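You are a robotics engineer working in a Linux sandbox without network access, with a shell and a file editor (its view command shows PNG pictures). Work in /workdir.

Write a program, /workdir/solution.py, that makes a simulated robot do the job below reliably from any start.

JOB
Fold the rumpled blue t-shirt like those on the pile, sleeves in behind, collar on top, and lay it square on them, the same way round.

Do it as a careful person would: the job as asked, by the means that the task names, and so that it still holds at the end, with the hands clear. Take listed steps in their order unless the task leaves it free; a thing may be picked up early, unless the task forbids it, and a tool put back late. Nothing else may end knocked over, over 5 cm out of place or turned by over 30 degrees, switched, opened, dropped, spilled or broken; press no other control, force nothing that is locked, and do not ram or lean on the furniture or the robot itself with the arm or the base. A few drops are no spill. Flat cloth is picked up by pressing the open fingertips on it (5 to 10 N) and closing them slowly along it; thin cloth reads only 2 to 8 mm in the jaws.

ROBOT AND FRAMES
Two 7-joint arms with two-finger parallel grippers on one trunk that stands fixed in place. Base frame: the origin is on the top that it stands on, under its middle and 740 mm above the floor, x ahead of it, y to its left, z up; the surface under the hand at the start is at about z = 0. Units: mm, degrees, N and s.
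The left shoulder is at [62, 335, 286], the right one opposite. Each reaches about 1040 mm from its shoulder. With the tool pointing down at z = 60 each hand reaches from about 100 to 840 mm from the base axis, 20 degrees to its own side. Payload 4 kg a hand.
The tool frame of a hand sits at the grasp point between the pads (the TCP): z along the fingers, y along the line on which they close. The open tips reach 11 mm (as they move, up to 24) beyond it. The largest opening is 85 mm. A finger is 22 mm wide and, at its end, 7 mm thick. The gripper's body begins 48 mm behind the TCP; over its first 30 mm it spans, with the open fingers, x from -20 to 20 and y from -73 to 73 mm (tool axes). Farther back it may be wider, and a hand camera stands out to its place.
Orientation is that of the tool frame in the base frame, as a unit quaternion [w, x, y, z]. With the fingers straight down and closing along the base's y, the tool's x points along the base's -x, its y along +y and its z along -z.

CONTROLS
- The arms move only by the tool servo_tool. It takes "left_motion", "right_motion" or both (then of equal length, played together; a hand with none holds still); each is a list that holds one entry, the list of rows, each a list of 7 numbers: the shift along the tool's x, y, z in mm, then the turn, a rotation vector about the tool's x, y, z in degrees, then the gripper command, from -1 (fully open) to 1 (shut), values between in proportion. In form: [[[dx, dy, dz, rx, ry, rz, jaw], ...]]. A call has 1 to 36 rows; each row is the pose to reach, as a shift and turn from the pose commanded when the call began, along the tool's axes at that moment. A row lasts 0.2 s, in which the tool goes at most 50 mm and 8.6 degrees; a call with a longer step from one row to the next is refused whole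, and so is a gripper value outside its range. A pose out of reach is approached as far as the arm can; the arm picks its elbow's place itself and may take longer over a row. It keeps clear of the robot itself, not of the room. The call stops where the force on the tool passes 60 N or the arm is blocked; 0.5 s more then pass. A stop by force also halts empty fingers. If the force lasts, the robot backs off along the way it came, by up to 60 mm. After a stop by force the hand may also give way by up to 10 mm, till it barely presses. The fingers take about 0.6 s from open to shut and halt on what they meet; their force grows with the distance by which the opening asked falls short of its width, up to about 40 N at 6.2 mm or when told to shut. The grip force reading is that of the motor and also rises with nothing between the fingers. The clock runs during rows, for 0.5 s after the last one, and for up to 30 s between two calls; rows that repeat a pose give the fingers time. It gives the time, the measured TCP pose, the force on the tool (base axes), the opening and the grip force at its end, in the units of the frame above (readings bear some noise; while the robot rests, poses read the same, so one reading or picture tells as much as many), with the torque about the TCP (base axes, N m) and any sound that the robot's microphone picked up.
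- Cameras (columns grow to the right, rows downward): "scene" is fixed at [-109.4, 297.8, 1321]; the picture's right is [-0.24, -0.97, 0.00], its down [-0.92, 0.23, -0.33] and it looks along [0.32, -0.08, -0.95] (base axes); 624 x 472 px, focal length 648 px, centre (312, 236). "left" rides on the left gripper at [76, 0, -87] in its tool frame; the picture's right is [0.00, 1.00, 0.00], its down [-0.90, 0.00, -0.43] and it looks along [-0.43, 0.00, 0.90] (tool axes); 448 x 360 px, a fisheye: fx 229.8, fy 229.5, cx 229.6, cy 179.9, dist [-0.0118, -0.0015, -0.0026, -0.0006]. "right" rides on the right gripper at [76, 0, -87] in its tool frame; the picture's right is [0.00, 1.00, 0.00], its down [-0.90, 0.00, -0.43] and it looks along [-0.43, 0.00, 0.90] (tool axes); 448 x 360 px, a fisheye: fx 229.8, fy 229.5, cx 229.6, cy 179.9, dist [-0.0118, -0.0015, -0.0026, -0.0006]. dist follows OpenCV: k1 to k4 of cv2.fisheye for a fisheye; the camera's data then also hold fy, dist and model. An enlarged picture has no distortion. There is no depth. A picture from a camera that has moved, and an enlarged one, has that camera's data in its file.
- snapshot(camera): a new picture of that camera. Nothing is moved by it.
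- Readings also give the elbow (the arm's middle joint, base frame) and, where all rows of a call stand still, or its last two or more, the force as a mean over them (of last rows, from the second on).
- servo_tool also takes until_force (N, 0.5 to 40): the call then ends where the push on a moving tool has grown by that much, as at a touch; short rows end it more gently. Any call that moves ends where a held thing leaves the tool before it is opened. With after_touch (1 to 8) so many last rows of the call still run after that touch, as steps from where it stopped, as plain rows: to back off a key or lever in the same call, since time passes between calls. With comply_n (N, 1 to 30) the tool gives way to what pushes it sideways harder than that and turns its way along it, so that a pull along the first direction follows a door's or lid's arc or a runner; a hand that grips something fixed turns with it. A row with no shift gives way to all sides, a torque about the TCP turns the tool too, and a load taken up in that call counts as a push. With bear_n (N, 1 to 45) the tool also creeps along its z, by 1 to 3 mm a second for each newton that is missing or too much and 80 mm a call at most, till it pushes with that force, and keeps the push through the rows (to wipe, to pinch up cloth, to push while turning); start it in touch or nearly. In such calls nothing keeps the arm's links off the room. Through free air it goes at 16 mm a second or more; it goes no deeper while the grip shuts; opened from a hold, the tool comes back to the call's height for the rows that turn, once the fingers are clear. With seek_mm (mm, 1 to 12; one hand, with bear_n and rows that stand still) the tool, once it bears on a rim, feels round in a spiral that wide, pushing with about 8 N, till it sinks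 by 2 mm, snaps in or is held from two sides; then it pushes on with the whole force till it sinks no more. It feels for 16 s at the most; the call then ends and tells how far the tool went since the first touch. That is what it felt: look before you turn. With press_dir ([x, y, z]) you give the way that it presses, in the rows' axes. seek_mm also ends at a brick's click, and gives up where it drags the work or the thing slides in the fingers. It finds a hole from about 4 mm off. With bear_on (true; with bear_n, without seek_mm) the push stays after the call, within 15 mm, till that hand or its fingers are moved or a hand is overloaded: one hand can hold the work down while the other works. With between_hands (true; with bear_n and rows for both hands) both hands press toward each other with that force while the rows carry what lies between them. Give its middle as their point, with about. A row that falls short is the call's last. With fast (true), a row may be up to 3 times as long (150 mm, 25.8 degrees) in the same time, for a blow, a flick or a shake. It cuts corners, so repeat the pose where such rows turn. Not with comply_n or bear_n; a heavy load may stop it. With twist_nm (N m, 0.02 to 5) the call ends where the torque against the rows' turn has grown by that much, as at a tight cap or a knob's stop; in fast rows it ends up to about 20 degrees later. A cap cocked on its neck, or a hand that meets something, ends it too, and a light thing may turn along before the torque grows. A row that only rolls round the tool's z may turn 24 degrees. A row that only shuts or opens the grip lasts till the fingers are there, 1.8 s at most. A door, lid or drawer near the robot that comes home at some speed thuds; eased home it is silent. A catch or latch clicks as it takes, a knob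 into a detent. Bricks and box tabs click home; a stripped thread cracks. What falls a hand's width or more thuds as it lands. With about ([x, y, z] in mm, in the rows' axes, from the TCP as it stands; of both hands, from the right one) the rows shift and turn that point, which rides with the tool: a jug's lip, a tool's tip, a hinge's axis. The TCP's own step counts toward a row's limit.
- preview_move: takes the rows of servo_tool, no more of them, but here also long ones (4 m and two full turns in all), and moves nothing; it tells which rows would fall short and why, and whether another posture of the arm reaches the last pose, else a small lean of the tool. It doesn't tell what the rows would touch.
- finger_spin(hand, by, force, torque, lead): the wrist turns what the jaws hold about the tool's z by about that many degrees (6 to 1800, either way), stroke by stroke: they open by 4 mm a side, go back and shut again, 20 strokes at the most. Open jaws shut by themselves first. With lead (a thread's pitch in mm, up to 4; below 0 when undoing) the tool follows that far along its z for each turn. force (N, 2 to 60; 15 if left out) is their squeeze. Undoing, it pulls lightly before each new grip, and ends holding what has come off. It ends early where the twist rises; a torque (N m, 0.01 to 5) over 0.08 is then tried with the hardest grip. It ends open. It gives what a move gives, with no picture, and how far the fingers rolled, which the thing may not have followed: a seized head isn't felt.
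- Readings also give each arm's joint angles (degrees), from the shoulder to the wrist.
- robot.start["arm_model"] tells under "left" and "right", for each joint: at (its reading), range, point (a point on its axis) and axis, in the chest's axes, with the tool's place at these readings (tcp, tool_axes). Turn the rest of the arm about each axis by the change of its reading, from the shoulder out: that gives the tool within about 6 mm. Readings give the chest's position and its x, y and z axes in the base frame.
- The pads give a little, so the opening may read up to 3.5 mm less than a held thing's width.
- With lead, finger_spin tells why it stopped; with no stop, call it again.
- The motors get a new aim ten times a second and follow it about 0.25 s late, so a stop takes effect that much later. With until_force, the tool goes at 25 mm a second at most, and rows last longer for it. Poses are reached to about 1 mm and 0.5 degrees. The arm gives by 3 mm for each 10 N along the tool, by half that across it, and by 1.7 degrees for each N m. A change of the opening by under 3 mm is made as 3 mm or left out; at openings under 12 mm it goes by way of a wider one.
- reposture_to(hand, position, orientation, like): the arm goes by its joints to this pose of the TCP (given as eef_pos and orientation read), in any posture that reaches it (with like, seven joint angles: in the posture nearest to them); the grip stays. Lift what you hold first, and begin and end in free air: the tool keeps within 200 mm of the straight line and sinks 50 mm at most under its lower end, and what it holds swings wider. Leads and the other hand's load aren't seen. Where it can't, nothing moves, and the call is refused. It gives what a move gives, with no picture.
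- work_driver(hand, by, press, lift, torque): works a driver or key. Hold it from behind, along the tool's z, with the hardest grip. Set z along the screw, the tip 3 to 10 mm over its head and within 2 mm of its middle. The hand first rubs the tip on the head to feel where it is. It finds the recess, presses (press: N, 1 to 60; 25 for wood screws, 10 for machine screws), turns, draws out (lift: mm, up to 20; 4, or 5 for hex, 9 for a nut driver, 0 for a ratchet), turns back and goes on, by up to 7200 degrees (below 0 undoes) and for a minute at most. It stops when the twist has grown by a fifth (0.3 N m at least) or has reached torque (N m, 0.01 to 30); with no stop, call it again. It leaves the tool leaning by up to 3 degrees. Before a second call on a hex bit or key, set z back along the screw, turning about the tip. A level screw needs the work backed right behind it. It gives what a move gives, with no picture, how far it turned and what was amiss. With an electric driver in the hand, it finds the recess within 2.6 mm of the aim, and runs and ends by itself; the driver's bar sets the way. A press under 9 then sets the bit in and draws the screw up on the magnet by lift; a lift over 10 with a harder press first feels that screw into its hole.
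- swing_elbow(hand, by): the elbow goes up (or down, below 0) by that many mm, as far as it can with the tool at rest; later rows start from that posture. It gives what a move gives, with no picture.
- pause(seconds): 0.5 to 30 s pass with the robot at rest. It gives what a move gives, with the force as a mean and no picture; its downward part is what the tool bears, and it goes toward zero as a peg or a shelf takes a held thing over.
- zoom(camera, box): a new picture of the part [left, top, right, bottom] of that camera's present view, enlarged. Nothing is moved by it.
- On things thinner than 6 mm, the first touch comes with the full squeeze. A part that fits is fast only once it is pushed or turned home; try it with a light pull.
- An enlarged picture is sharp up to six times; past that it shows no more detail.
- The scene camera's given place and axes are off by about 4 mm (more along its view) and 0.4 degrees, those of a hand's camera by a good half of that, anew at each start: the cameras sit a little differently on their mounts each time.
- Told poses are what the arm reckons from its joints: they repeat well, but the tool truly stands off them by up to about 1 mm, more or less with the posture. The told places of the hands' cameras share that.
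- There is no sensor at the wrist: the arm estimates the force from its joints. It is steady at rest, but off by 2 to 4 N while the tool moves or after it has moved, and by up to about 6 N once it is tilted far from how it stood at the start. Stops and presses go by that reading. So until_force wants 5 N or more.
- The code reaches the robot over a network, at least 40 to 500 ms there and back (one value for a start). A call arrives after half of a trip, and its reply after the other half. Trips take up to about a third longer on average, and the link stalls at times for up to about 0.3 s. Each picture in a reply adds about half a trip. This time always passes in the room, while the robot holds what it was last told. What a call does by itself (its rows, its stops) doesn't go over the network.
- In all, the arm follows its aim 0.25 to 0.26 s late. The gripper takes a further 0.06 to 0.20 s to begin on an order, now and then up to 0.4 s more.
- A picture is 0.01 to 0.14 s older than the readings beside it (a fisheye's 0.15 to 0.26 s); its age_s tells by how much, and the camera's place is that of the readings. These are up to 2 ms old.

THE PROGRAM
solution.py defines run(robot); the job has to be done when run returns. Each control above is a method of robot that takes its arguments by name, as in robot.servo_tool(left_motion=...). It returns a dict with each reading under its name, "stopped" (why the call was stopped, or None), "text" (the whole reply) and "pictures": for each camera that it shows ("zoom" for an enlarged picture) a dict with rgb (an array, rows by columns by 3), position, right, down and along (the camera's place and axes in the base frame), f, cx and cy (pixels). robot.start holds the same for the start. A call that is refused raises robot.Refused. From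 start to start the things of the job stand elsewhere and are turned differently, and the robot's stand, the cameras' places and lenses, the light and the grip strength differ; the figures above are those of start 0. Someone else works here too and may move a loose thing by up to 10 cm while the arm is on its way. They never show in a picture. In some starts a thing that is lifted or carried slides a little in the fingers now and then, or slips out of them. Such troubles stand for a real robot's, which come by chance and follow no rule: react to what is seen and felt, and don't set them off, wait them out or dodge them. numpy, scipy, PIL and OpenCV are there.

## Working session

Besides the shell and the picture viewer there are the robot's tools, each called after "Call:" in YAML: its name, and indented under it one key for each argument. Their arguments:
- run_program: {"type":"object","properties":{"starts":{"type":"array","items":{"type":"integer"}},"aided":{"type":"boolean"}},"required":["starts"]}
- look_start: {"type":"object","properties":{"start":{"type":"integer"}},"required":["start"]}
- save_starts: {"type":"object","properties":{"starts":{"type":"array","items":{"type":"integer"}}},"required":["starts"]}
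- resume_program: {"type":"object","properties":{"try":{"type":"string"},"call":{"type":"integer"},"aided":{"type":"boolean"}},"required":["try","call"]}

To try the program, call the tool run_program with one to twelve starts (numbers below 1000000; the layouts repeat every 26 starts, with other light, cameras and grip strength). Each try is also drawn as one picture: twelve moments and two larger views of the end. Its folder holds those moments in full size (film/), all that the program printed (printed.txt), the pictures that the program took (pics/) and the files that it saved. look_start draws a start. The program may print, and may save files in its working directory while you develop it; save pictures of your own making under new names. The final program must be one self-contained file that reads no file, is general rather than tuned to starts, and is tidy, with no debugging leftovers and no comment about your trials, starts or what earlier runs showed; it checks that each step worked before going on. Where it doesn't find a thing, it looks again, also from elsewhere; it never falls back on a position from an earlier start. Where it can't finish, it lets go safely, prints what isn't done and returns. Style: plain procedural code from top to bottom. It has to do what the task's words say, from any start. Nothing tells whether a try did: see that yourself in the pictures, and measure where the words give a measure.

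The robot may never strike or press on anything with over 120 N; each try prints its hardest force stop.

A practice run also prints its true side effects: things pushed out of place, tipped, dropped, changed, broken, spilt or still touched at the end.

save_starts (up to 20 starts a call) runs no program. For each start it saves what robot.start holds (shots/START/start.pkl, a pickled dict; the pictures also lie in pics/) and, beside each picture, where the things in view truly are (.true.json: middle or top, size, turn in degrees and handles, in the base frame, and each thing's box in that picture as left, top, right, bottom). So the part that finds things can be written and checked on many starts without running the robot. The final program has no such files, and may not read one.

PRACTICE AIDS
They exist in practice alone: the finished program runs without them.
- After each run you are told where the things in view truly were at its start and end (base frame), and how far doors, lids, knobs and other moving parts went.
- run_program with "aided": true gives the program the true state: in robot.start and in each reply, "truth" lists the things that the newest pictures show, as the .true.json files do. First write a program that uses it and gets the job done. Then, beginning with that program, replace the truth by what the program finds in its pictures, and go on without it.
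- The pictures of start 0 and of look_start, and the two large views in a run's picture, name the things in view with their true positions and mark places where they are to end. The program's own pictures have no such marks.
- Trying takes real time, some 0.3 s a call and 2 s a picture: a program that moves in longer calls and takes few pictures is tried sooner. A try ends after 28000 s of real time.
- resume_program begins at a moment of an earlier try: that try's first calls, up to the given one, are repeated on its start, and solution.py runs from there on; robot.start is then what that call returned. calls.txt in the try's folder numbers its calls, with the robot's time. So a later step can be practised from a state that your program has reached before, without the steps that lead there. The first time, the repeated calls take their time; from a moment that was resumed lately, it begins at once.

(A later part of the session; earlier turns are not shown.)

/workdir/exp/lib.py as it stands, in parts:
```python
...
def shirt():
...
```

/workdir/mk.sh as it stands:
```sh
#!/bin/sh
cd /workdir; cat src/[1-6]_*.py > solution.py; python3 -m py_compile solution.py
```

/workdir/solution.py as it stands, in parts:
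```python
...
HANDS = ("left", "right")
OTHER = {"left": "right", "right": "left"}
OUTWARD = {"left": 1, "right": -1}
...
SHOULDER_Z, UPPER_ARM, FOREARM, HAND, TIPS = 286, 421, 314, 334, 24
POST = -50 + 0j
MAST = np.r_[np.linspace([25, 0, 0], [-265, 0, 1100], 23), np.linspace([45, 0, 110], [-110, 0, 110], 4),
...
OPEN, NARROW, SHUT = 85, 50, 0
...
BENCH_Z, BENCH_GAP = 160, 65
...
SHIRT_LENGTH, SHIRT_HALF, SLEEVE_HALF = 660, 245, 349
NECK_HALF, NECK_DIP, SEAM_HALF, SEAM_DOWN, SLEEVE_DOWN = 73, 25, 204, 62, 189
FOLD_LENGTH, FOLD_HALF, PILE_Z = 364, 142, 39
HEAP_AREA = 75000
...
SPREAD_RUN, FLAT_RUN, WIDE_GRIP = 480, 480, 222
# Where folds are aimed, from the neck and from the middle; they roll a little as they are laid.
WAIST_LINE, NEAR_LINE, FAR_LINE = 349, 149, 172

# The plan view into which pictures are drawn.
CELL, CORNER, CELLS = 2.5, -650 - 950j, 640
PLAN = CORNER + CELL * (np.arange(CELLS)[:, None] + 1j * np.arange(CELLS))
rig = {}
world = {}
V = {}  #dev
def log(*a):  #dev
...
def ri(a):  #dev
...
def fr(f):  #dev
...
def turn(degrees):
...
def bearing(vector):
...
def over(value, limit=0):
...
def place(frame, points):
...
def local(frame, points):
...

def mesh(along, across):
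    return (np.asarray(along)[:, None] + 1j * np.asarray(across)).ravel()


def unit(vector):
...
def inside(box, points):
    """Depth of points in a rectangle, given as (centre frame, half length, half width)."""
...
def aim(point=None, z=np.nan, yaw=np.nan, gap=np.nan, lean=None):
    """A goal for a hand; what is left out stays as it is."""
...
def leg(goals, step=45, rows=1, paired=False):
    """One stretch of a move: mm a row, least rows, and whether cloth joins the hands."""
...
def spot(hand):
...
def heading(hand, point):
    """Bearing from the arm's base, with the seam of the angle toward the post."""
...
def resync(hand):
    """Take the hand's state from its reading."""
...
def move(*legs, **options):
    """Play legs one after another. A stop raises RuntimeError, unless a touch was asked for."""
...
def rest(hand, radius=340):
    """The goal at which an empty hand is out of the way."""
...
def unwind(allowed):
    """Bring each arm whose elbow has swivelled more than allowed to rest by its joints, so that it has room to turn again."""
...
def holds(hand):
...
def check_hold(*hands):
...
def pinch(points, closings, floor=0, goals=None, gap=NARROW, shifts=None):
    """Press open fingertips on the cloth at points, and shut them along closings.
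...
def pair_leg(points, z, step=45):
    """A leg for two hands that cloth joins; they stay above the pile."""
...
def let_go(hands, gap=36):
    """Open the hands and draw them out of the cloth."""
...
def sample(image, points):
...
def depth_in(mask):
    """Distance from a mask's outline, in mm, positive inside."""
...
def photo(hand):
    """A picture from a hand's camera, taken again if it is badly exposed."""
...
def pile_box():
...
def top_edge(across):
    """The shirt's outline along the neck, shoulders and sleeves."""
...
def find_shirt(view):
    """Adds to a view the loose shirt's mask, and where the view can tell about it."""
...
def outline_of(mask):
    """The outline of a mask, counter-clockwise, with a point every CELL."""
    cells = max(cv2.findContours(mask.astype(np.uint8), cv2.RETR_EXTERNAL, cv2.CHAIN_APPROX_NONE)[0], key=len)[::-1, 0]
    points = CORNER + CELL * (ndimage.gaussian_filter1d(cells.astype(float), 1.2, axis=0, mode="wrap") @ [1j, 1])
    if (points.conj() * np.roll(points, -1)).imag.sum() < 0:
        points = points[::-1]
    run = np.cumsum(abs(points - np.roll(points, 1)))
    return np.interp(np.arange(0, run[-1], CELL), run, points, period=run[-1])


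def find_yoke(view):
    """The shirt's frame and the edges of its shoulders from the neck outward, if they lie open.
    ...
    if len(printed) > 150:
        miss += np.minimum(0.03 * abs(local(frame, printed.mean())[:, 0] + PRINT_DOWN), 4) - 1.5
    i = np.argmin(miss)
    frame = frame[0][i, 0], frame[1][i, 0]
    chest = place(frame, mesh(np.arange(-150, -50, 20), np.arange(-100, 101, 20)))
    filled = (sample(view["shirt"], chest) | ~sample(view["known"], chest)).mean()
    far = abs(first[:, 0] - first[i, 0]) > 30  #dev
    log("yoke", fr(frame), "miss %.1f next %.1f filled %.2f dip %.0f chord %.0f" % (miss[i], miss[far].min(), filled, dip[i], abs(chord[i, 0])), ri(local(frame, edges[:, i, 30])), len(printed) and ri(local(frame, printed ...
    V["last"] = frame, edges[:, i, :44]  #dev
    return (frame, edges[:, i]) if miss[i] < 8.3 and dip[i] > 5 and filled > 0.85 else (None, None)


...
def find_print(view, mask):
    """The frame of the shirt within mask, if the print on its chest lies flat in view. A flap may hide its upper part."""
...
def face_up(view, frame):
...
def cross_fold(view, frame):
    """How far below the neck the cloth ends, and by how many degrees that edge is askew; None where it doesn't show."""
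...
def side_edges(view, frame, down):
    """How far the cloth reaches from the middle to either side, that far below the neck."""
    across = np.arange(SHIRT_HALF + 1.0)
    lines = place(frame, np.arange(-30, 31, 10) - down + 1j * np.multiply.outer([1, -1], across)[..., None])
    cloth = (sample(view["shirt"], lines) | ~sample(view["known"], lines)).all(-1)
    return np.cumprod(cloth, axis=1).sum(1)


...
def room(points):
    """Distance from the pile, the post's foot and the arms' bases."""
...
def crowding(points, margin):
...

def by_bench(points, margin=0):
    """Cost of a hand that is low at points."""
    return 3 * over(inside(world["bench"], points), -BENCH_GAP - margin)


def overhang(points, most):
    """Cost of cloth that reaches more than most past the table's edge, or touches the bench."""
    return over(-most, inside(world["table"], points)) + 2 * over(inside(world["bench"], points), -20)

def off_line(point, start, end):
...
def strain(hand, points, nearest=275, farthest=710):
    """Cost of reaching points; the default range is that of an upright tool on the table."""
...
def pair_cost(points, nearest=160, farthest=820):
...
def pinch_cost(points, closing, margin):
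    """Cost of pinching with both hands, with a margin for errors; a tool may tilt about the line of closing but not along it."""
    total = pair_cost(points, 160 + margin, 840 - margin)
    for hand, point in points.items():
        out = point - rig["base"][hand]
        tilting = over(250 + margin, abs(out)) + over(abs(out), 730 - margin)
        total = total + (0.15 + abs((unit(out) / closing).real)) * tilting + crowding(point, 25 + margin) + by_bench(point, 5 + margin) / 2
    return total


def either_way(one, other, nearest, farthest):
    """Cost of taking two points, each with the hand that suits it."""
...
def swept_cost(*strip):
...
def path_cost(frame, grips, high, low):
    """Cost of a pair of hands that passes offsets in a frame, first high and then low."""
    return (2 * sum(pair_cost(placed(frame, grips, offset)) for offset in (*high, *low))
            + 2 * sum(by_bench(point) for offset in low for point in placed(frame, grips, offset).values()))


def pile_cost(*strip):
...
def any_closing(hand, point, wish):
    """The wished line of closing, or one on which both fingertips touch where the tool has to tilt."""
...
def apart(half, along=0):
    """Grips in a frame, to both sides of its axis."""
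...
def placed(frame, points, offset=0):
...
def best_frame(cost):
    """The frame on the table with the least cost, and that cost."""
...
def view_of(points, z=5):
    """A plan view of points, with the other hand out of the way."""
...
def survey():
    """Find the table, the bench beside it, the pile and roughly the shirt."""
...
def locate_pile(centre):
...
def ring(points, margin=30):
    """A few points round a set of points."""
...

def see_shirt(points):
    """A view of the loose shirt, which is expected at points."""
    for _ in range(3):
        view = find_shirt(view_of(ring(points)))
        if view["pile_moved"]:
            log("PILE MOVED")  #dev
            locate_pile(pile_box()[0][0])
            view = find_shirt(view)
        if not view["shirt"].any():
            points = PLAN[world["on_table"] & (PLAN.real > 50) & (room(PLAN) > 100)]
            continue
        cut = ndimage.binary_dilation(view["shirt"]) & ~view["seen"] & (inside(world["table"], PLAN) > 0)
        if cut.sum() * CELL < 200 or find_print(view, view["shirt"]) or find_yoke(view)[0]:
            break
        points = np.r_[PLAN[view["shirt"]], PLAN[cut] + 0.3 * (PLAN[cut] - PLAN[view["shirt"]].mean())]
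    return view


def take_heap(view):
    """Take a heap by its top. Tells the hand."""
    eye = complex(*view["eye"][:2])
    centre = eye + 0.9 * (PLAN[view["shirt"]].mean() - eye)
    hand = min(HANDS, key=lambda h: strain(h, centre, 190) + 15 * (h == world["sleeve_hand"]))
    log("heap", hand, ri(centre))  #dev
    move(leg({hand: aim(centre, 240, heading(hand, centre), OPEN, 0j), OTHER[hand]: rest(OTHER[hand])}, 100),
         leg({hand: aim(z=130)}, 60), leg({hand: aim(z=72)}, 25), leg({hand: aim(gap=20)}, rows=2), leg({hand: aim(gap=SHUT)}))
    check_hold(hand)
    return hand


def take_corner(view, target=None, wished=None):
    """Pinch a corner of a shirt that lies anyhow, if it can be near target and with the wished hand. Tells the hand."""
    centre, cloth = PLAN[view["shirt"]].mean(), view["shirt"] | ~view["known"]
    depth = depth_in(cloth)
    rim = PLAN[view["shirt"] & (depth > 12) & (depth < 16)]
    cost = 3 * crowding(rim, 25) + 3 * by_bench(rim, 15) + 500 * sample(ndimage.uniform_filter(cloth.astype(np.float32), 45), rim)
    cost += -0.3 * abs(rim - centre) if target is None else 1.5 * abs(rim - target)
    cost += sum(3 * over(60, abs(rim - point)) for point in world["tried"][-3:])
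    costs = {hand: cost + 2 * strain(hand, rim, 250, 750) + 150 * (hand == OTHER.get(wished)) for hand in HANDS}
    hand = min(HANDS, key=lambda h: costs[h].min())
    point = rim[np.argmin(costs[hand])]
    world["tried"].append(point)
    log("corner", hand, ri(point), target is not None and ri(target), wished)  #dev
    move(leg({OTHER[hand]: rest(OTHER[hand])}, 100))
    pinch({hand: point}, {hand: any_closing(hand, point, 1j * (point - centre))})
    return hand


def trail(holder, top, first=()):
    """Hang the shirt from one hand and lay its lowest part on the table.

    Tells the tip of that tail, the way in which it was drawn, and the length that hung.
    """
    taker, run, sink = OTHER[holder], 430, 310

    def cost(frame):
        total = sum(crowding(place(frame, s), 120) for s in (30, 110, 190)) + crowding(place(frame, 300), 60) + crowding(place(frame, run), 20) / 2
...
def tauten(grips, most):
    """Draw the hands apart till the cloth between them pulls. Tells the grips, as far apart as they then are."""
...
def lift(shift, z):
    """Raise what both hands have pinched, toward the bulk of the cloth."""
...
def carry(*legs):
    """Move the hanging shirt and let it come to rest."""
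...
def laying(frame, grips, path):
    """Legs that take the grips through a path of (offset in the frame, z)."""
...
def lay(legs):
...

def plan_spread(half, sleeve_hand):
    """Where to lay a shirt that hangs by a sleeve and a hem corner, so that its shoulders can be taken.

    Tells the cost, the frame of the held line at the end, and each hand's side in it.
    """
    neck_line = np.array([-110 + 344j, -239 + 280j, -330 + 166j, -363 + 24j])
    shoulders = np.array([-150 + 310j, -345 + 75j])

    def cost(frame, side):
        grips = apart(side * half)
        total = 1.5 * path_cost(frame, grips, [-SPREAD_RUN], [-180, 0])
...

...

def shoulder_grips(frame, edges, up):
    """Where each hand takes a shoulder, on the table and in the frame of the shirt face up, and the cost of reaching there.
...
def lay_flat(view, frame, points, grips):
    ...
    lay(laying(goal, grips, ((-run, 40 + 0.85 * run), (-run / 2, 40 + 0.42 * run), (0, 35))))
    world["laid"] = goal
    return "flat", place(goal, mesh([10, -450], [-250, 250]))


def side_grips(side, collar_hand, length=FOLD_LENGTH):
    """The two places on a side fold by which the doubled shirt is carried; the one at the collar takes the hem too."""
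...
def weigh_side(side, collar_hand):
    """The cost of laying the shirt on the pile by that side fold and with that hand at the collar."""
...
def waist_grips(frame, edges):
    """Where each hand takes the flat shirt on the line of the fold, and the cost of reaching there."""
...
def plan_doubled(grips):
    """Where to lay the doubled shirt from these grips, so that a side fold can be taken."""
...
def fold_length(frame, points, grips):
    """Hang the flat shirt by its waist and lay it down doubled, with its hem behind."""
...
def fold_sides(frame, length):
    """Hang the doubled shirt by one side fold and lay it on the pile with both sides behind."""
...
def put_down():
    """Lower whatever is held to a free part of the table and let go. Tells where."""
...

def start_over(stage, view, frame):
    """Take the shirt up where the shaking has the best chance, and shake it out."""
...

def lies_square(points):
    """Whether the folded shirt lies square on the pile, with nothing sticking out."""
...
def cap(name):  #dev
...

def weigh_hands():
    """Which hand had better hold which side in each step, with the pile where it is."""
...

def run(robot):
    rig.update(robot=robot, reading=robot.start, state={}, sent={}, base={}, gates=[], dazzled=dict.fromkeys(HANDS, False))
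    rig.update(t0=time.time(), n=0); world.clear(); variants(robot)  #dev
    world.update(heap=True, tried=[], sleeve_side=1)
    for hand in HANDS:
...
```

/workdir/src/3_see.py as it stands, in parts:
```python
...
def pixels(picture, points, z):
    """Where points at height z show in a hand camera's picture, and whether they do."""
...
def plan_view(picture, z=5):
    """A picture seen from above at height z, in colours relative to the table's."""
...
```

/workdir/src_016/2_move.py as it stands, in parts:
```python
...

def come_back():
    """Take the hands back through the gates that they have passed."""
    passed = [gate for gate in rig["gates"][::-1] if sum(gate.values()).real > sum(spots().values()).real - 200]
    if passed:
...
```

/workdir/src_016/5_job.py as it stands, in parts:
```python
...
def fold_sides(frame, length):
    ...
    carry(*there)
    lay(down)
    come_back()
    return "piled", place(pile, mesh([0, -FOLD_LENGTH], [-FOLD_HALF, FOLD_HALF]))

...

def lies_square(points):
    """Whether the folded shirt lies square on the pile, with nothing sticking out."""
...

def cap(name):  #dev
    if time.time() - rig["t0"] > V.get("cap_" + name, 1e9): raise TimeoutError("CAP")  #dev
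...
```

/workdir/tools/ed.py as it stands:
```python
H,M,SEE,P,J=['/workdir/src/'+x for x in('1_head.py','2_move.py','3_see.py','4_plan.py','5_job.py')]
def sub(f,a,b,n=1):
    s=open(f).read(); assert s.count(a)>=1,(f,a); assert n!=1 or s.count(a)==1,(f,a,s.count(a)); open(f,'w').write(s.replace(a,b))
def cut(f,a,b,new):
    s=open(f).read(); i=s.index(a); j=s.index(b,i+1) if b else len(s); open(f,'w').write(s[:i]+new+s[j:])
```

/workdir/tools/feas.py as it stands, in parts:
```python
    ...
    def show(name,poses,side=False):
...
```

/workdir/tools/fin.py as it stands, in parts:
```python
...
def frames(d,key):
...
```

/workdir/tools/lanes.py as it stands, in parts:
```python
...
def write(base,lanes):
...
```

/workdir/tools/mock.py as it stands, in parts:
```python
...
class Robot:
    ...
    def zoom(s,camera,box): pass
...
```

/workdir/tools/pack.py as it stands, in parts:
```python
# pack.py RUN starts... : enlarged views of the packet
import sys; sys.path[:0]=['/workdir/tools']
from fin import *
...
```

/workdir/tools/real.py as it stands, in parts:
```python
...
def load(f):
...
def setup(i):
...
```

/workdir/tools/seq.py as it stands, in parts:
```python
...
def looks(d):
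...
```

View /workdir/view/a.png

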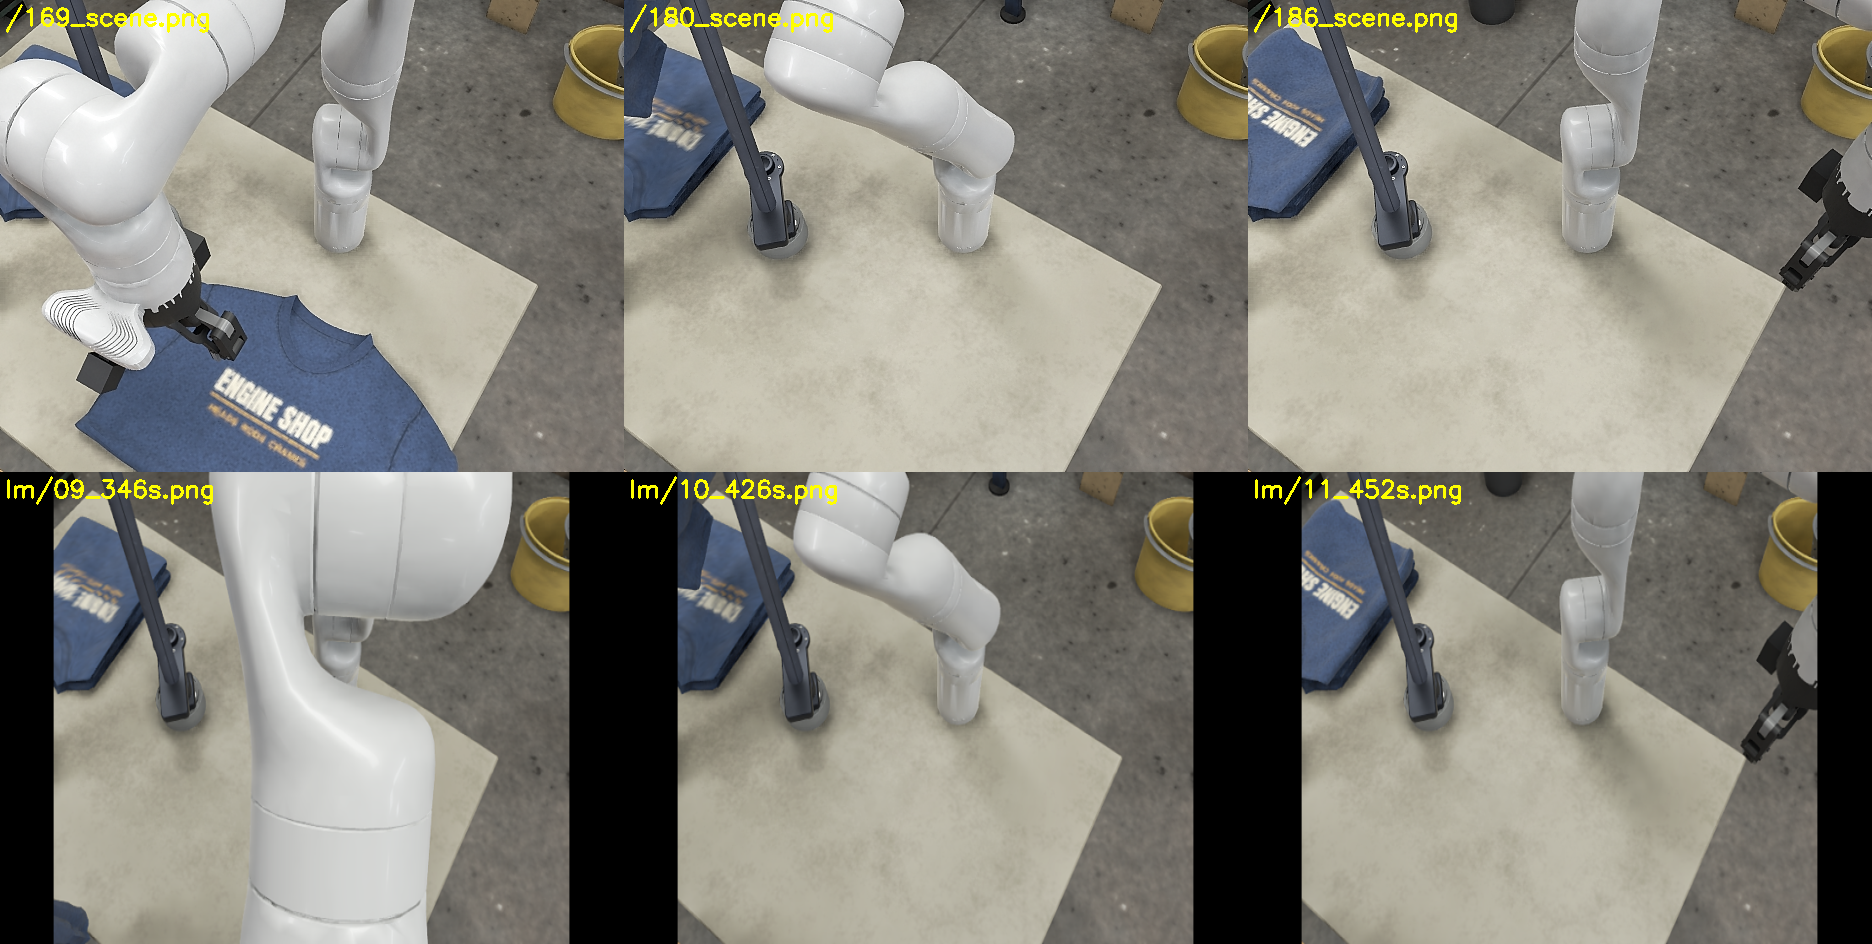

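```bash
cd /workdir; for s in 0 1 2 4 5 6 7 9 12 20 21 23; do grep " t .* real" runs/016_start$s/log.txt | tail -1 | awk -v s=$s '{print s, $3, $5, $5/$3}'; done
cat > /tmp/e2.py <<'EOF'
import sys; sys.path[:0]=['/workdir/tools']
from ed import *
sub(H,"FOLD_LENGTH, FOLD_HALF, PILE_Z","""SLEEVE_SHAPE = np.array([-80 + 225j, -189 + 349j, -298 + 254j, -278 + 231j])
HEM_SHAPE = np.array([-470 + 245j, -660 + 245j, -660 + 55j])
FOLD_LENGTH, FOLD_HALF, PILE_Z""")
sub(H,"WAIST_LINE, NEAR_LINE, FAR_LINE = 349, 149, 172","WAIST_LINE, NEAR_LINE, FAR_LINE = 354, 149, 162")
sub(H,"# The plan view into","# No new shaking is begun after this many seconds.\nTIME_LIMIT = 1200\n\n# The plan view into")
sub(H,'''def mesh(along''','''def along_line(corners, count=None):
    """Points on a line through corners, CELL apart."""
    run = np.cumsum(abs(np.diff(corners, prepend=corners[0])))
    return np.interp(np.arange(0, run[-1], CELL), run, corners)[:count]


def mesh(along''')

# seeing
sub(SEE,'''    run = np.cumsum(abs(points - np.roll(points, 1)))
    return np.interp(np.arange(0, run[-1], CELL), run, points, period=run[-1])
''','''    return along_line(np.r_[points, points[0]])


def fit_shape(view, corners):
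    """The mean miss and the frame with which a shape best follows the shirt's outline."""
    outline, shape = outline_of(view["shirt"]), along_line(corners)
    runs = outline[(np.arange(len(outline))[:, None] + np.arange(len(shape))) % len(outline)]
    ways = unit(runs @ (shape - shape.mean()).conj())[:, None]
    origins = runs.mean(1, keepdims=True) - ways * shape.mean()
    miss = (abs(runs - place((origins, ways), shape)) + 12 * ~sample(depth_in(view["known"]) > 4, runs)).mean(1)
    i = np.argmin(miss)
    return miss[i], (origins[i, 0], ways[i, 0])


def find_ends(view):
    """The open ends of the shirt: sleeve tips with their side of the shirt, and a corner of the hem with side 0."""
    hem_miss, hem = fit_shape(view, HEM_SHAPE)
    sleeves = [(view["yoke"], side) for side in (1, -1) if view["yoke"]]
    for side, shape in ((1, SLEEVE_SHAPE), (-1, SLEEVE_SHAPE[::-1].conj())):
        miss, frame = fit_shape(view, shape)
        log("   sleeve", side, "%.1f hem %.1f" % (miss, hem_miss))  #dev
        if miss < min(4, hem_miss):
            sleeves.append((frame, side))
    ends = [(place(frame, top_edge(side * SLEEVE_HALF)), side if face_up(view, frame) else -side) for frame, side in sleeves]
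    return ends + [(place(hem, HEM_SHAPE[1]), 0)] * int(hem_miss < 5.3 and not sleeves)
''')
sub(SEE,'''    V["last"] = frame, edges[:, i, :44]  #dev
    return (frame, edges[:, i]) if miss[i] < 8.3 and dip[i] > 5 and filled > 0.85 else (None, None)''',
'''    return (frame, edges[:, i]) if miss[i] < 8.3 and dip[i] > 5 and abs(chord[i, 0]) > 110 and filled > 0.85 else (None, None)


def shoulders_clear(view):
    """Whether both shoulders run straight into their sleeves, with no fold of the body near enough to be pinched with them."""
    pattern = along_line(top_edge(np.arange(NECK_HALF, WIDE_GRIP + 1.0)))
    bend = abs(pattern - pattern[0]) - abs(view["edges"] - view["edges"][:, :1])[:, :len(pattern)]
    body = sample(view["shirt"] | ~view["known"], place(view["yoke"], mesh(np.arange(-175, -110, 5), [-200, 200])))
    log("   clear", np.round(bend.max(1), 1), body.mean())  #dev
    return bend.max() < 5 and body.all()''')
sub(SEE,'''    cloth = (sample(view["shirt"], lines) | ~sample(view["known"], lines)).all(-1)''',
'''    cloth = (sample(view["shirt"] | ~view["known"], lines) | (inside(world["table"], lines) < 15)).all(-1)''')

# planning
sub(P,'''def by_bench(points, margin=0):
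    """Cost of a hand that is low at points."""
    return 3 * over(inside(world["bench"], points), -BENCH_GAP - margin)
''','''def by_bench(points, margin=0):
    return 3 * over(inside(world["bench"], points), -BENCH_GAP - margin)


def hindrance(points, margin=0):
    """Cost of a hand that is low at points."""
    return by_bench(points, margin) + 3 * over(POST_GAP + margin, off_line(points, 0, -80))
''')
sub(H,"POST = -50 + 0j","POST, POST_GAP = -50 + 0j, 92")
sub(P,"crowding(point, 25 + margin) + by_bench(point, 5 + margin) / 2","crowding(point, 25 + margin) + hindrance(point, 5 + margin) / 2")
sub(P,"2 * sum(by_bench(point) for offset in low","2 * sum(hindrance(point) for offset in low")

# job
cut(J,"def see_shirt(points):","def take_heap(",'''def see_shirt(points):
    """A view of the loose shirt, which is expected at points, with its yoke and its chest where they show."""
    for _ in range(3):
        view = find_shirt(view_of(ring(points)))
        if view["pile_moved"]:
            log("PILE MOVED")  #dev
            locate_pile(pile_box()[0][0])
            view = find_shirt(view)
        if not view["shirt"].any():
            points = PLAN[world["on_table"] & (PLAN.real > 50) & (room(PLAN) > 100)]
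            continue
        view["yoke"], view["edges"] = find_yoke(view)
        view["chest"] = find_print(view, view["shirt"])
        if view["yoke"] or view["chest"]:
            points = place(view["yoke"], top_edge(np.linspace(-250, 250, 9))) if view["yoke"] else place(view["chest"], mesh([-200, -WAIST_LINE], [-230, 230]))
            if sample(view["seen"], points).all():
                break
            continue
        cut = ndimage.binary_dilation(view["shirt"]) & ~view["seen"] & world["on_table"]
        if cut.sum() * CELL < 200:
            break
        points = np.r_[PLAN[view["shirt"]], PLAN[cut] + 0.3 * (PLAN[cut] - PLAN[view["shirt"]].mean())]
    return view


''')
sub(J,'''strain(h, centre, 190) + 15 * (h == world["sleeve_hand"]))''','''strain(h, centre, 190) + 15 * (h == sleeve_hand()))''')
cut(J,"def take_corner(","def trail(",'''def corner_for(hand, view, target=None):
    """The cost and the place of pinching a corner of the shirt: near target, or else far out."""
    cloth = view["shirt"] | ~view["known"]
    depth = depth_in(cloth)
    rim = PLAN[view["shirt"] & (depth > 12) & (depth < 16)]
    if not len(rim):
        rim = PLAN[view["shirt"]]
    out = abs(rim - PLAN[view["shirt"]].mean())
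    cost = 0.3 * (out.max() - out) if target is None else 1.5 * abs(rim - target)
    cost += 500 * sample(ndimage.uniform_filter(cloth.astype(np.float32), 45), rim)
    cost += 5 * crowding(rim, 25) + 3 * hindrance(rim, 15) + 2 * strain(hand, rim, 250, 750)
    cost += sum(3 * over(60, abs(rim - point)) for point in world["missed"][-3:])
    return cost.min(), rim[np.argmin(cost)]


def take_corner(view, hand, point):
    """Pinch the shirt at a point by its outline."""
    world["missed"].append(point)
    move(leg({OTHER[hand]: rest(OTHER[hand])}, 100))
    pinch({hand: point}, {hand: any_closing(hand, point, 1j * (point - PLAN[view["shirt"]].mean()))})
    world["missed"].pop()


''')
cut(J,"def plan_spread(","def shoulder_grips(",'''def plan_spread(half, sleeve):
    """Where to lay a shirt that hangs by a sleeve and a hem corner, so that its shoulders or its free sleeve can be taken.

    Tells the cost, the frame of the held line at the end, and each hand's side in it.
    """
    landmarks = np.array([-110 + 344j, -239 + 280j, -330 + 166j, -363 + 24j, -150 + 310j, -345 + 75j, -370 - 160j])

    def cost(frame, side):
        grips = apart(side * half)
        total = 1.5 * path_cost(frame, grips, [-SPREAD_RUN], [-180, 0])
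        total = total + sum(overhang(point, 0) for point in placed(frame, grips).values())
        total = total + sum(2 * overhang(place(frame, point), most) for most, points in
                            ((-100, [0]), (0, [-200j, 200j]), (150, mesh([-380], [-250, 250])), (150, mesh([-SPREAD_RUN], [-130, 130]))) for point in points)
        total = total + swept_cost(frame, -SPREAD_RUN, 0, half, 85) + 120 * over(frame[1].real)
        for hand in HANDS:
            *neck, one, other, tip = (place(frame, point) for point in (landmarks if side * OUTWARD[hand] > 0 else landmarks.conj()))
            bad = sum(crowding(point, 45) for point in neck) + hindrance(one, 25) + hindrance(other, 25) + 2 * either_way(one, other, 280, 720)
            bad = bad + V.get("tipw", 1) * (crowding(tip, 50) + by_bench(tip, 25))
            total = total + (1.0 if hand == sleeve else 0.15) * np.minimum(bad, 250 + 0.1 * bad)
        return total

    (frame, worst), side = min(((best_frame(lambda f: cost(f, side)), side) for side in (1, -1)), key=lambda option: option[0][1])
    return worst, frame, side


def spread(hang, sleeve):
    """Draw the shirt taut between the hands and lay it down. Tells the stage and where it lies."""
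    worst, frame, side = plan_spread(hang / 2, sleeve)
    log("spread", sleeve, fr(frame), side, "cost %.0f" % worst)  #dev
    slack, wider = (placed(frame, apart(side * span / 2), 170 - SPREAD_RUN) for span in (hang - 170, hang - 110))
    low = min(HANDS, key=lambda hand: rig["state"][hand][2])
    move(leg({low: aim(z=150)}, 60), leg({hand: aim(point, 560, heading(hand, point)) for hand, point in slack.items()}, 70, paired=True),
         pair_leg(wider, 560, 30))
    check_hold(*HANDS)
    grips = tauten(apart(side), 190)
    photo("scene")  #dev
    lay(laying(frame, grips, ((-SPREAD_RUN, 510), (5 - SPREAD_RUN, 470), (-SPREAD_RUN / 2, 255), (0, 40))))
    return "spread", place(frame, mesh([-420, -80], grips[sleeve].imag * np.array([1, -0.6])))


def shake_out(holder, top, sleeve, at_end=False):
    """Pass the lowest point from hand to hand till a sleeve and the far corner of the hem are held, and lay the shirt out.

    The hand named sleeve is likely to get the sleeve. The first grip is kept only if it is at an end of the shirt.
    """
    first = ()
    for attempt in range(6):
        tip, way, length = trail(holder, top, first)
        taker = OTHER[holder]
        log("tip", ri(tip), "hang %.0f" % length)  #dev
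        try:
            pinch({taker: tip}, {taker: any_closing(taker, tip, 1j * way)})
        except RuntimeError:
            let_go([taker])
            first = ()
            continue
        if length > 715 - 30 * over(attempt, 1) and holds(holder) and at_end:
            return spread(length, sleeve)
        first = [leg({holder: aim(gap=OPEN), taker: aim(z=70)}, rows=3),
                 leg({holder: aim(spot(holder) + 30 * way, max(rig["state"][holder][2] + 60, 330)), taker: aim(z=200)}, 70)]
        holder, top, at_end = taker, 790, True
    raise RuntimeError("the shirt doesn't hang out")


''')
cut(J,"def shoulder_grips(","def side_grips(",'''def shoulder_grips(view):
    """Where each hand takes a shoulder, on the table and in the frame of the shirt face up, and the cost of reaching there.

    The farther out the shoulders are taken, the flatter the shirt hangs.
    """
    pattern, up = along_line(top_edge(np.arange(NECK_HALF, WIDE_GRIP + 2.0))), face_up(view, view["yoke"])
    at = np.flatnonzero(pattern.imag > 180)[::-3]
    on_table, in_frame = view["edges"][:, at] - 13 * view["yoke"][1], pattern[at] - 13
    single = 2 * crowding(on_table, 15) + hindrance(on_table, 5)
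    options = []
    for hands in (HANDS, HANDS[::-1]):
        reach = pair_cost(dict(zip(hands, (on_table[0][:, None], on_table[1]))), 230, 770) + np.add.outer(*single)
        cost = reach - 0.5 * np.add.outer(in_frame.imag, in_frame.imag)
        i, j = np.unravel_index(np.argmin(cost), cost.shape)
        grips = dict(zip(hands, (in_frame[i].conj(), in_frame[j]) if up else (in_frame[i], in_frame[j].conj())))
        awkward = over(world["flat"][np.sign(grips["left"].imag)], 150)
        options.append((cost[i, j] + 0.25 * world["flat"][np.sign(grips["left"].imag)] + awkward,
                        dict(zip(hands, (on_table[0, i], on_table[1, j]))), grips, reach[i, j] + awkward))
    return min(options, key=lambda option: option[0])[1:]


def plan_flat(grips):
    """Where to lay the shirt flat from these grips, so that its chest shows and its waist can be taken.

    Tells the cost, the frame and how far the hands travel. With little room, the hem stays crumpled below the waist.
    """
    def cost(frame, run):
        start = grips["left"].real - run
        total = 2 * path_cost(frame, grips, [-run], [-180, 0]) + 3 * sum(overhang(point, -10) for point in placed(frame, grips).values())
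        total = total + np.minimum(*(2.5 * pinch_cost(placed(frame, apart(side * 205), -WAIST_LINE), frame[1], 20)
                                     + 0.3 * world["doubled"][side] for side in (1, -1)))
        total = total + 3 * sum(crowding(place(frame, p), 15) for p in mesh([-170, -235], [-100, 0, 100]))
        total = total + 0.5 * sum(crowding(place(frame, p), 15) for p in mesh([-300, -400], [-SHIRT_HALF, 0, SHIRT_HALF]))
        total = total + sum(overhang(place(frame, p), 90) for p in mesh([-60, start + 40], [-SHIRT_HALF, SHIRT_HALF]))
        total = total + sum(by_bench(place(frame, p), -50) for p in mesh([start - 20], [-SHIRT_HALF, 0, SHIRT_HALF]))
        total = total + 0.3 * pile_cost(frame, start, -90, SHIRT_HALF, 10) + swept_cost(frame, start - 40, -100, SHIRT_HALF, 55)
        return total + 0.1 * swept_cost(frame, -290, -150, SLEEVE_HALF, 50) + 0.7 * over(FLAT_RUN, run) - 0.1 * over(run, FLAT_RUN)

    (frame, worst), run = min(((best_frame(lambda f: cost(f, run)), run) for run in FLAT_RUN + np.array([-100, -50, 0, 80])), key=lambda option: option[0][1])
    return worst, frame, run


def lay_flat(view, points, grips):
    """Hang the shirt by its shoulders and lay it flat, face up."""
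    middle, gap = sum(points.values()) / 2, 44
    closings = {hand: any_closing(hand, point, view["yoke"][1]) for hand, point in points.items()}
    shifts = {hand: closings[hand] * (unit(middle - point) / closings[hand]).real * gap / 2 for hand, point in points.items()}
    grips = {hand: point - 1j * np.sign(point.imag) * (3 + abs(shifts[hand])) for hand, point in grips.items()}
    worst, goal, run = plan_flat(grips)
    log("lay flat", fr(view["yoke"]), "up" if face_up(view, view["yoke"]) else "down", ri(list(points.values())), ri(list(grips.values())), "to", fr(goal), "cost %.0f" % worst, "run", run, "left", np.sign(grips["left"].imag))  #dev
    pinch(points, closings, goals=placed(goal, grips), gap=gap, shifts=shifts)
    lift(0.6 * (PLAN[view["shirt"]].mean() - middle), 450)
    grips = tauten(grips, 70 + over(abs(grips["left"] - grips["right"]), abs(points["left"] - points["right"])))
    carry(pair_leg(placed(goal, grips, 0.6 * over(FLAT_RUN, run) - run), 690, 60))
    lay(laying(goal, grips, ((-run, 40 + 0.85 * run), (-run / 2, 40 + 0.42 * run), (0, 35))))
    world["laid"] = goal  #dev
    return "flat", place(goal, mesh([-120, -420], [-250, 250]))


''')
sub(J,'''    world["laid"] = goal
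    return "doubled"''','''    world["laid"] = goal  #dev
    return "doubled"''')
cut(J,"def start_over(","def lies_square(",'''def start_over(stage, view):
    """Take the shirt up where the shaking has the best chance, and shake it out.

    A sleeve tip is best, with the hand from which the later steps go well; then a corner of the hem; then any corner.
    """
    cap("again")  #dev
    points = PLAN[view["shirt"]]
    if world.pop("heap", False) and len(points) * CELL ** 2 < HEAP_AREA and abs(points - points.mean()).max() < 230:
        holder = take_heap(view)
        return shake_out(holder, 520, OTHER[holder])
    options = []
    for (end, side), hand in product([(None, 1)] + ([] if stage == "doubled" else find_ends(view)), HANDS):
        cost, point = corner_for(hand, view, end)
        at_end, sleeve = end is not None and abs(point - end) < 70, hand if side else OTHER[hand]
        cost += world["spread"][sleeve] + (320 if not at_end else min(world["flat"][side * OUTWARD[hand]], 200) if side else 150)
        options.append((cost, hand, point, sleeve, at_end))
        log("   option", hand, end is not None and ri(end), side, ri(point), at_end, int(cost))  #dev
    _, hand, point, sleeve, at_end = min(options, key=lambda option: option[0])
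    log("corner", hand, ri(point), "sleeve", sleeve, at_end)  #dev
    take_corner(view, hand, point)
    return shake_out(hand, 790, sleeve, at_end)


def next_step(stage, view):
    """Do the next step of the folding if the shirt lies right for it. Tells the new stage and where the shirt then lies, or None."""
    yoke, chest = view["yoke"], view["chest"]
    laid = world.pop("laid", None)  #dev
    if laid: log("expected", stage, fr(laid), *[f and (ri(local(laid, f[0])), round(bearing(f[1] / laid[1]))) for f in (yoke, chest)])  #dev
    if chest and yoke and abs(chest[0] - yoke[0]) < 15:
        chest = (chest[0] + yoke[0]) / 2, unit(chest[1] + yoke[1])
    if stage == "doubled" and (chest or yoke and face_up(view, yoke)):
        frame = chest or yoke
        length, skew = cross_fold(view, frame) or (FOLD_LENGTH, 0)
        sides = side_edges(view, frame, 300)
        log("lengths %.0f skew %.1f" % (length, skew), ri(sides))  #dev
        if abs(length - FOLD_LENGTH) < V.get("tol", 15) and abs(skew) < V.get("skew", 4) and sides.min() > V.get("side2", 200):
            return fold_sides((frame[0], frame[1] * turn(skew / 2)), length)
    if stage == "flat" and chest:
        sides = side_edges(view, chest, WAIST_LINE)
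        points, grips, cost = waist_grips(chest, sides)
        log("waist", ri(sides), "cost %.0f" % cost)  #dev
        if sides.min() > V.get("side1", 188) and sides.sum() > 430 and cost < 80:
            cap("l1")  #dev
            return fold_length(chest, points, grips)
    if stage != "doubled" and yoke and shoulders_clear(view):
        points, grips, cost = shoulder_grips(view)
        log("shoulders cost %.0f" % cost, np.sign(grips["left"].imag))  #dev
        if cost < 90:
            cap("flat")  #dev
            return lay_flat(view, points, grips)
    return None


def take_off_pile():
    """Take the shirt that lies on the pile by a place in easy reach, near a shoulder. Tells the hand."""
    points = place(world["pile"], mesh(np.arange(-60, -330, -20), np.arange(-100, 101, 20)))
    costs = {hand: strain(hand, points) + 0.1 * abs(points - place(world["pile"], -70 + 100j)) + 30 * (hand != sleeve_hand()) for hand in HANDS}
    hand = min(HANDS, key=lambda h: costs[h].min())
    point = points[np.argmin(costs[hand])]
    log("off pile", hand, ri(point))  #dev
    move(leg({OTHER[hand]: rest(OTHER[hand])}, 100))
    pinch({hand: point}, {hand: any_closing(hand, point, world["pile"][1])}, PILE_Z + 12)
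    move(leg({hand: aim(z=790)}, 50))
    return hand


''')
cut(J,"def weigh_hands():","def run(robot)",'''def extra(costs):
    return {option: cost - min(costs.values()) for option, cost in costs.items()}


def weigh_hands():
    """What it costs extra to hold which side with which hand in each step, with the pile where it is."""
    world["spread"] = extra({hand: plan_spread(380, hand)[0] + 40 * (hand == "right") for hand in HANDS})
    world["sides"] = extra({(side, hand): 12 * weigh_side(side, hand) for side in (1, -1) for hand in HANDS})
    world["doubled"] = extra({side: plan_doubled(apart(side * WIDE_GRIP))[1] for side in (1, -1)})
    world["flat"] = extra({side: plan_flat(apart(side * 218, -92))[0] for side in (1, -1)})
    log("weighed", *[{k: int(v) for k, v in world[d].items()} for d in ("spread", "sides", "doubled", "flat")])  #dev


def sleeve_hand():
    return min(HANDS, key=world["spread"].get)


def job():
    """Tells what isn't done, or None."""
    stage, points = "rumpled", survey()
    weigh_hands()
    while True:
        late = rig["reading"]["t"] > TIME_LIMIT
        try:
            if stage == "piled":
                if lies_square(points):
                    return None
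                if late:
                    return "the shirt is on the pile, but doesn't lie neatly."
                cap("redo")  #dev
                holder = take_off_pile()
                stage, points = shake_out(holder, 790, holder)
            view = see_shirt(points)
            photo("scene")  #dev
            if not view["shirt"].any():
                return "I can't find the shirt."
            unwind(20)
            result = next_step(stage, view)
            if late and not result:
                return "the shirt isn't folded; it lies on the table."
            stage, points = result or start_over(stage, view)
        except RuntimeError as trouble:
            log("TROUBLE", trouble)  #dev
            print("Starting again:", trouble)
            stage, points = "rumpled", put_down()
            if late:
                return "the shirt isn't folded; I have put it down."


''')
cut(J,"    world.update(heap=True","XXXX" and None,'''    world.update(heap=True, missed=[])
    for hand in HANDS:
        base = np.add(robot.start["arm_model"][hand]["point"][0], robot.start["chest position"])
        rig["base"][hand], rig["state"][hand] = complex(*base[:2]), aim(yaw=0, gap=OPEN)
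        resync(hand)
    try:
        undone = job()
    except RuntimeError as trouble:
        undone = "the shirt isn't folded: %s." % trouble
    except Exception:  #dev
        log(traceback.format_exc()); undone = "EXC " + traceback.format_exc()[-100:]  #dev
    print("Not done: " + undone if undone else "The shirt lies folded on the pile.")
''')
EOF
python3 /tmp/e2.py && ./mk.sh; grep -n "sleeve_hand\|\"tried\"\|sleeve_side\|sleeve_end" solution.py tools/*.py | cut -c1-150
```

```text
0 422.7 4144 9.80364
1 294.2 3321 11.2882
2 240.8 2609 10.8347
4 217.6 2258 10.3768
5 303.3 3252 10.7221
6 255.2 3143 12.3158
7 373.9 4211 11.2624
9 450.8 4172 9.25466
12 207.5 2202 10.612
20 266.2 3281 12.3253
21 362.7 3914 10.7913
23 328.9 3169 9.63515
solution.py:1002:    hand = min(HANDS, key=lambda h: strain(h, centre, 190) + 15 * (h == sleeve_hand()))
solution.py:1415:    costs = {hand: strain(hand, points) + 0.1 * abs(points - place(world["pile"], -70 + 100j)) + 30 * (hand != sleeve_hand()) for han
solution.py:1459:def sleeve_hand():
tools/mock.py:62:                sg=1 if s.rng.random()<.7 else -1; import solution; sg=1 if solution.world.get('sleeve_hand')=='left' else -1; Q=(s.P
```

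```bash
cd /workdir; cat > /tmp/e3.py <<'EOF'
import sys; sys.path[:0]=['/workdir/tools']
from ed import *
s=open(SEE).read().rstrip('\n')
open(SEE,'w').write(s+'''


def past_pile(view):
    """How far cloth reaches past the pile's edges at most, and how far it sticks out of its own straight sides."""
    (centre, way), length, half = pile_box()
    eye, farthest, most = complex(*view["eye"][:2]), 0, 0
    for outward, depth, width in ((1, length, half), (1j, half, length), (-1, length, half), (-1j, half, length)):
        edge = centre + depth * way * outward, way * outward
        lines = place(edge, np.arange(-60, 70) + 1j * np.arange(10 - width, width - 9, 5)[:, None])
        reach = np.cumprod(sample(view["cloth"], lines), axis=1).sum(1) - 60
        wall = over(local(edge, eye).real) * view["z"] / view["eye"][2]
        farthest = max(farthest, reach.max() - wall)
        most = max(most, 0 if outward == 1 else reach.max() - np.percentile(reach, 65))
        log("   past", outward, "wall %.0f" % wall, ri(reach[::3]))  #dev
    return farthest, most

''')
cut(J,"def lies_square(points):","def cap(name)",'''def lies_square():
    """Whether the folded shirt lies square on the pile, with nothing sticking out."""
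    points = place(pile_box()[0], mesh([-220, 220], [-180, 180]))
    for shift in (0, 150j, -150j):
        view = view_of(points + shift * world["pile"][1], PILE_Z + 17)
        chest = find_print(view, inside(pile_box(), PLAN) > -40)
        if chest:
            break
    photo("scene")  #dev
    farthest, most = past_pile(view)
    log("final", chest and (ri(local(world["pile"], chest[0])), round(bearing(chest[1] / world["pile"][1]), 1)), "past %.0f sticks %.0f" % (farthest, most))  #dev
    hand = min(HANDS, key=lambda h: abs(spot(h) - complex(*view["eye"][:2])))  #dev
    c, r, _ = pixels(photo(hand), points, PILE_Z + 15)  #dev
    rig["robot"].zoom(camera=hand, box=[max(0, int(c.min())), max(0, int(r.min())), min(447, int(c.max())), min(359, int(r.max()))])  #dev
    rig["n"] += 1; log(" ", rig["n"], "zoom", hand)  #dev
    return bool(chest) and abs(chest[0] - world["pile"][0]) < 22 and abs(bearing(chest[1] / world["pile"][1])) < 5 and farthest < 26 and most < 16


''')
sub(J,'''    lay(down)
    come_back()
    return "piled", place(pile, mesh([0, -FOLD_LENGTH], [-FOLD_HALF, FOLD_HALF]))''','''    lay(down)
    return "piled", None''')
sub(J,'''                if lies_square(points):
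                    return None''','''                come_back()
                if lies_square():
                    return None''')
sub(J,'''                holder = take_off_pile()
                stage, points''','''                stage, holder = "rumpled", take_off_pile()
                stage, points''')
sub(J,'''            stage, points = "rumpled", put_down()
            if late:
                return "the shirt isn't folded; I have put it down."''','''            stage, points = "piled" if stage == "piled" else "rumpled", put_down()
            if late:
                return "I was stopped and have let go of the shirt."''')
EOF
python3 /tmp/e3.py; ./mk.sh; cat > /tmp/t4.py <<'EOF'
import sys; sys.path[:0]=['/workdir/tools']
from fin import *
for i in [7,12,4,9,21]:
    d=f'/workdir/runs/016_start{i}'; f=[x for x in looks(d) if x[1]=='final'][-1][0]; setup(i); pl=frames(d,'\npile')[-1]; S.world['pile']=(pl[0]+182*pl[1],pl[1])
    v=S.plan_view(load(f),56); OUT.clear(); print(i,S.past_pile(v)); print('\n'.join(OUT))
EOF
python3 /tmp/t4.py
```

```text
7 (np.float64(18.0), np.float64(4.0))
   past 1 wall 0 [-18,-14,-10,-6,4,-4,-6,-9,-10,-12,-11,-10,-6,-4,-4,-13,-16,-21]
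   past 1j wall 0 [-57,-11,3,4,4,4,4,2,3,1,0,0,-2,-1,-3,-4,-4,-6,-5,-7,-6,-8,-10]
   past -1 wall 0 [-25,-5,-8,-13,-9,-9,-7,-6,-8,-7,-9,-8,-9,-9,-8,-10,-12,-13]
   past (-0-1j) wall 0 [-60,5,15,13,14,12,13,14,15,15,15,15,16,14,15,16,17,16,16,16,15,12,3]
12 (np.float64(15.0), np.float64(4.799999999999997))
   past 1 wall 0 [-24,-22,-17,-11,-5,-12,-13,-15,-17,-16,-16,-14,-12,-9,-6,-16,-21,-22]
   past 1j wall 0 [-60,-13,8,8,7,9,8,10,7,8,6,4,4,3,2,1,0,0,-1,-2,0,0,2]
   past -1 wall 0 [-2,-3,-1,-2,-2,-4,-4,-5,-6,-6,-5,-5,-6,-3,-4,-3,-2,-4]
   past (-0-1j) wall 0 [2,11,12,12,11,12,13,15,14,14,14,15,15,14,13,13,11,11,10,9,8,7,-14]
4 (np.float64(21.0), np.float64(12.0))
   past 1 wall 0 [-28,-22,-18,-14,-3,-7,-11,-13,-14,-13,-12,-11,-7,-1,-10,-17,-21,-30]
   past 1j wall 0 [-60,-27,-3,-5,-6,-8,-7,-6,-5,-3,-2,-1,-3,-2,-3,-2,-4,-5,-5,-6,-7,-8,-10]
   past -1 wall 0 [-31,11,9,5,1,0,-2,-3,-2,-4,-3,-2,-3,-2,-1,-2,-1,2]
   past (-0-1j) wall 0 [9,13,14,17,18,19,20,21,20,19,17,16,14,13,11,12,11,12,13,12,8,1,-20]
9 (np.float64(27.0), np.float64(25.0))
   past 1 wall 0 [-35,-29,-19,-12,-11,-18,-21,-20,-20,-16,-13,-9,-2,-12,-16,-21,-24,-25]
   past 1j wall 0 [-60,-29,-8,-6,-4,-2,0,1,1,1,1,2,2,2,3,4,3,5,7,8,7,6,5]
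   past -1 wall 0 [1,-2,-6,-5,-5,-7,-7,-7,-5,-2,0,2,5,10,22,26,19,6]
   past (-0-1j) wall 1 [-13,-6,1,1,-3,-1,-1,0,2,3,3,4,7,9,11,12,12,12,13,13,13,4,-36]
21 (np.float64(24.670665610207195), np.float64(6.0))
   past 1 wall 0 [-24,-18,-15,-3,-9,-11,-17,-19,-19,-20,-17,-14,-12,-3,-10,-16,-26,-24]
   past 1j wall 0 [-60,-38,-2,0,2,7,8,6,7,5,5,4,4,4,4,6,3,1,-12,-24,-26,-17,-8]
   past -1 wall 0 [-60,-60,-11,-9,-8,-6,-6,-6,-6,-4,-5,-2,-4,-3,-4,-4,-5,-5]
   past (-0-1j) wall 9 [-4,29,33,33,32,31,31,30,28,26,27,28,28,27,27,26,25,25,27,27,26,26,-10]
```

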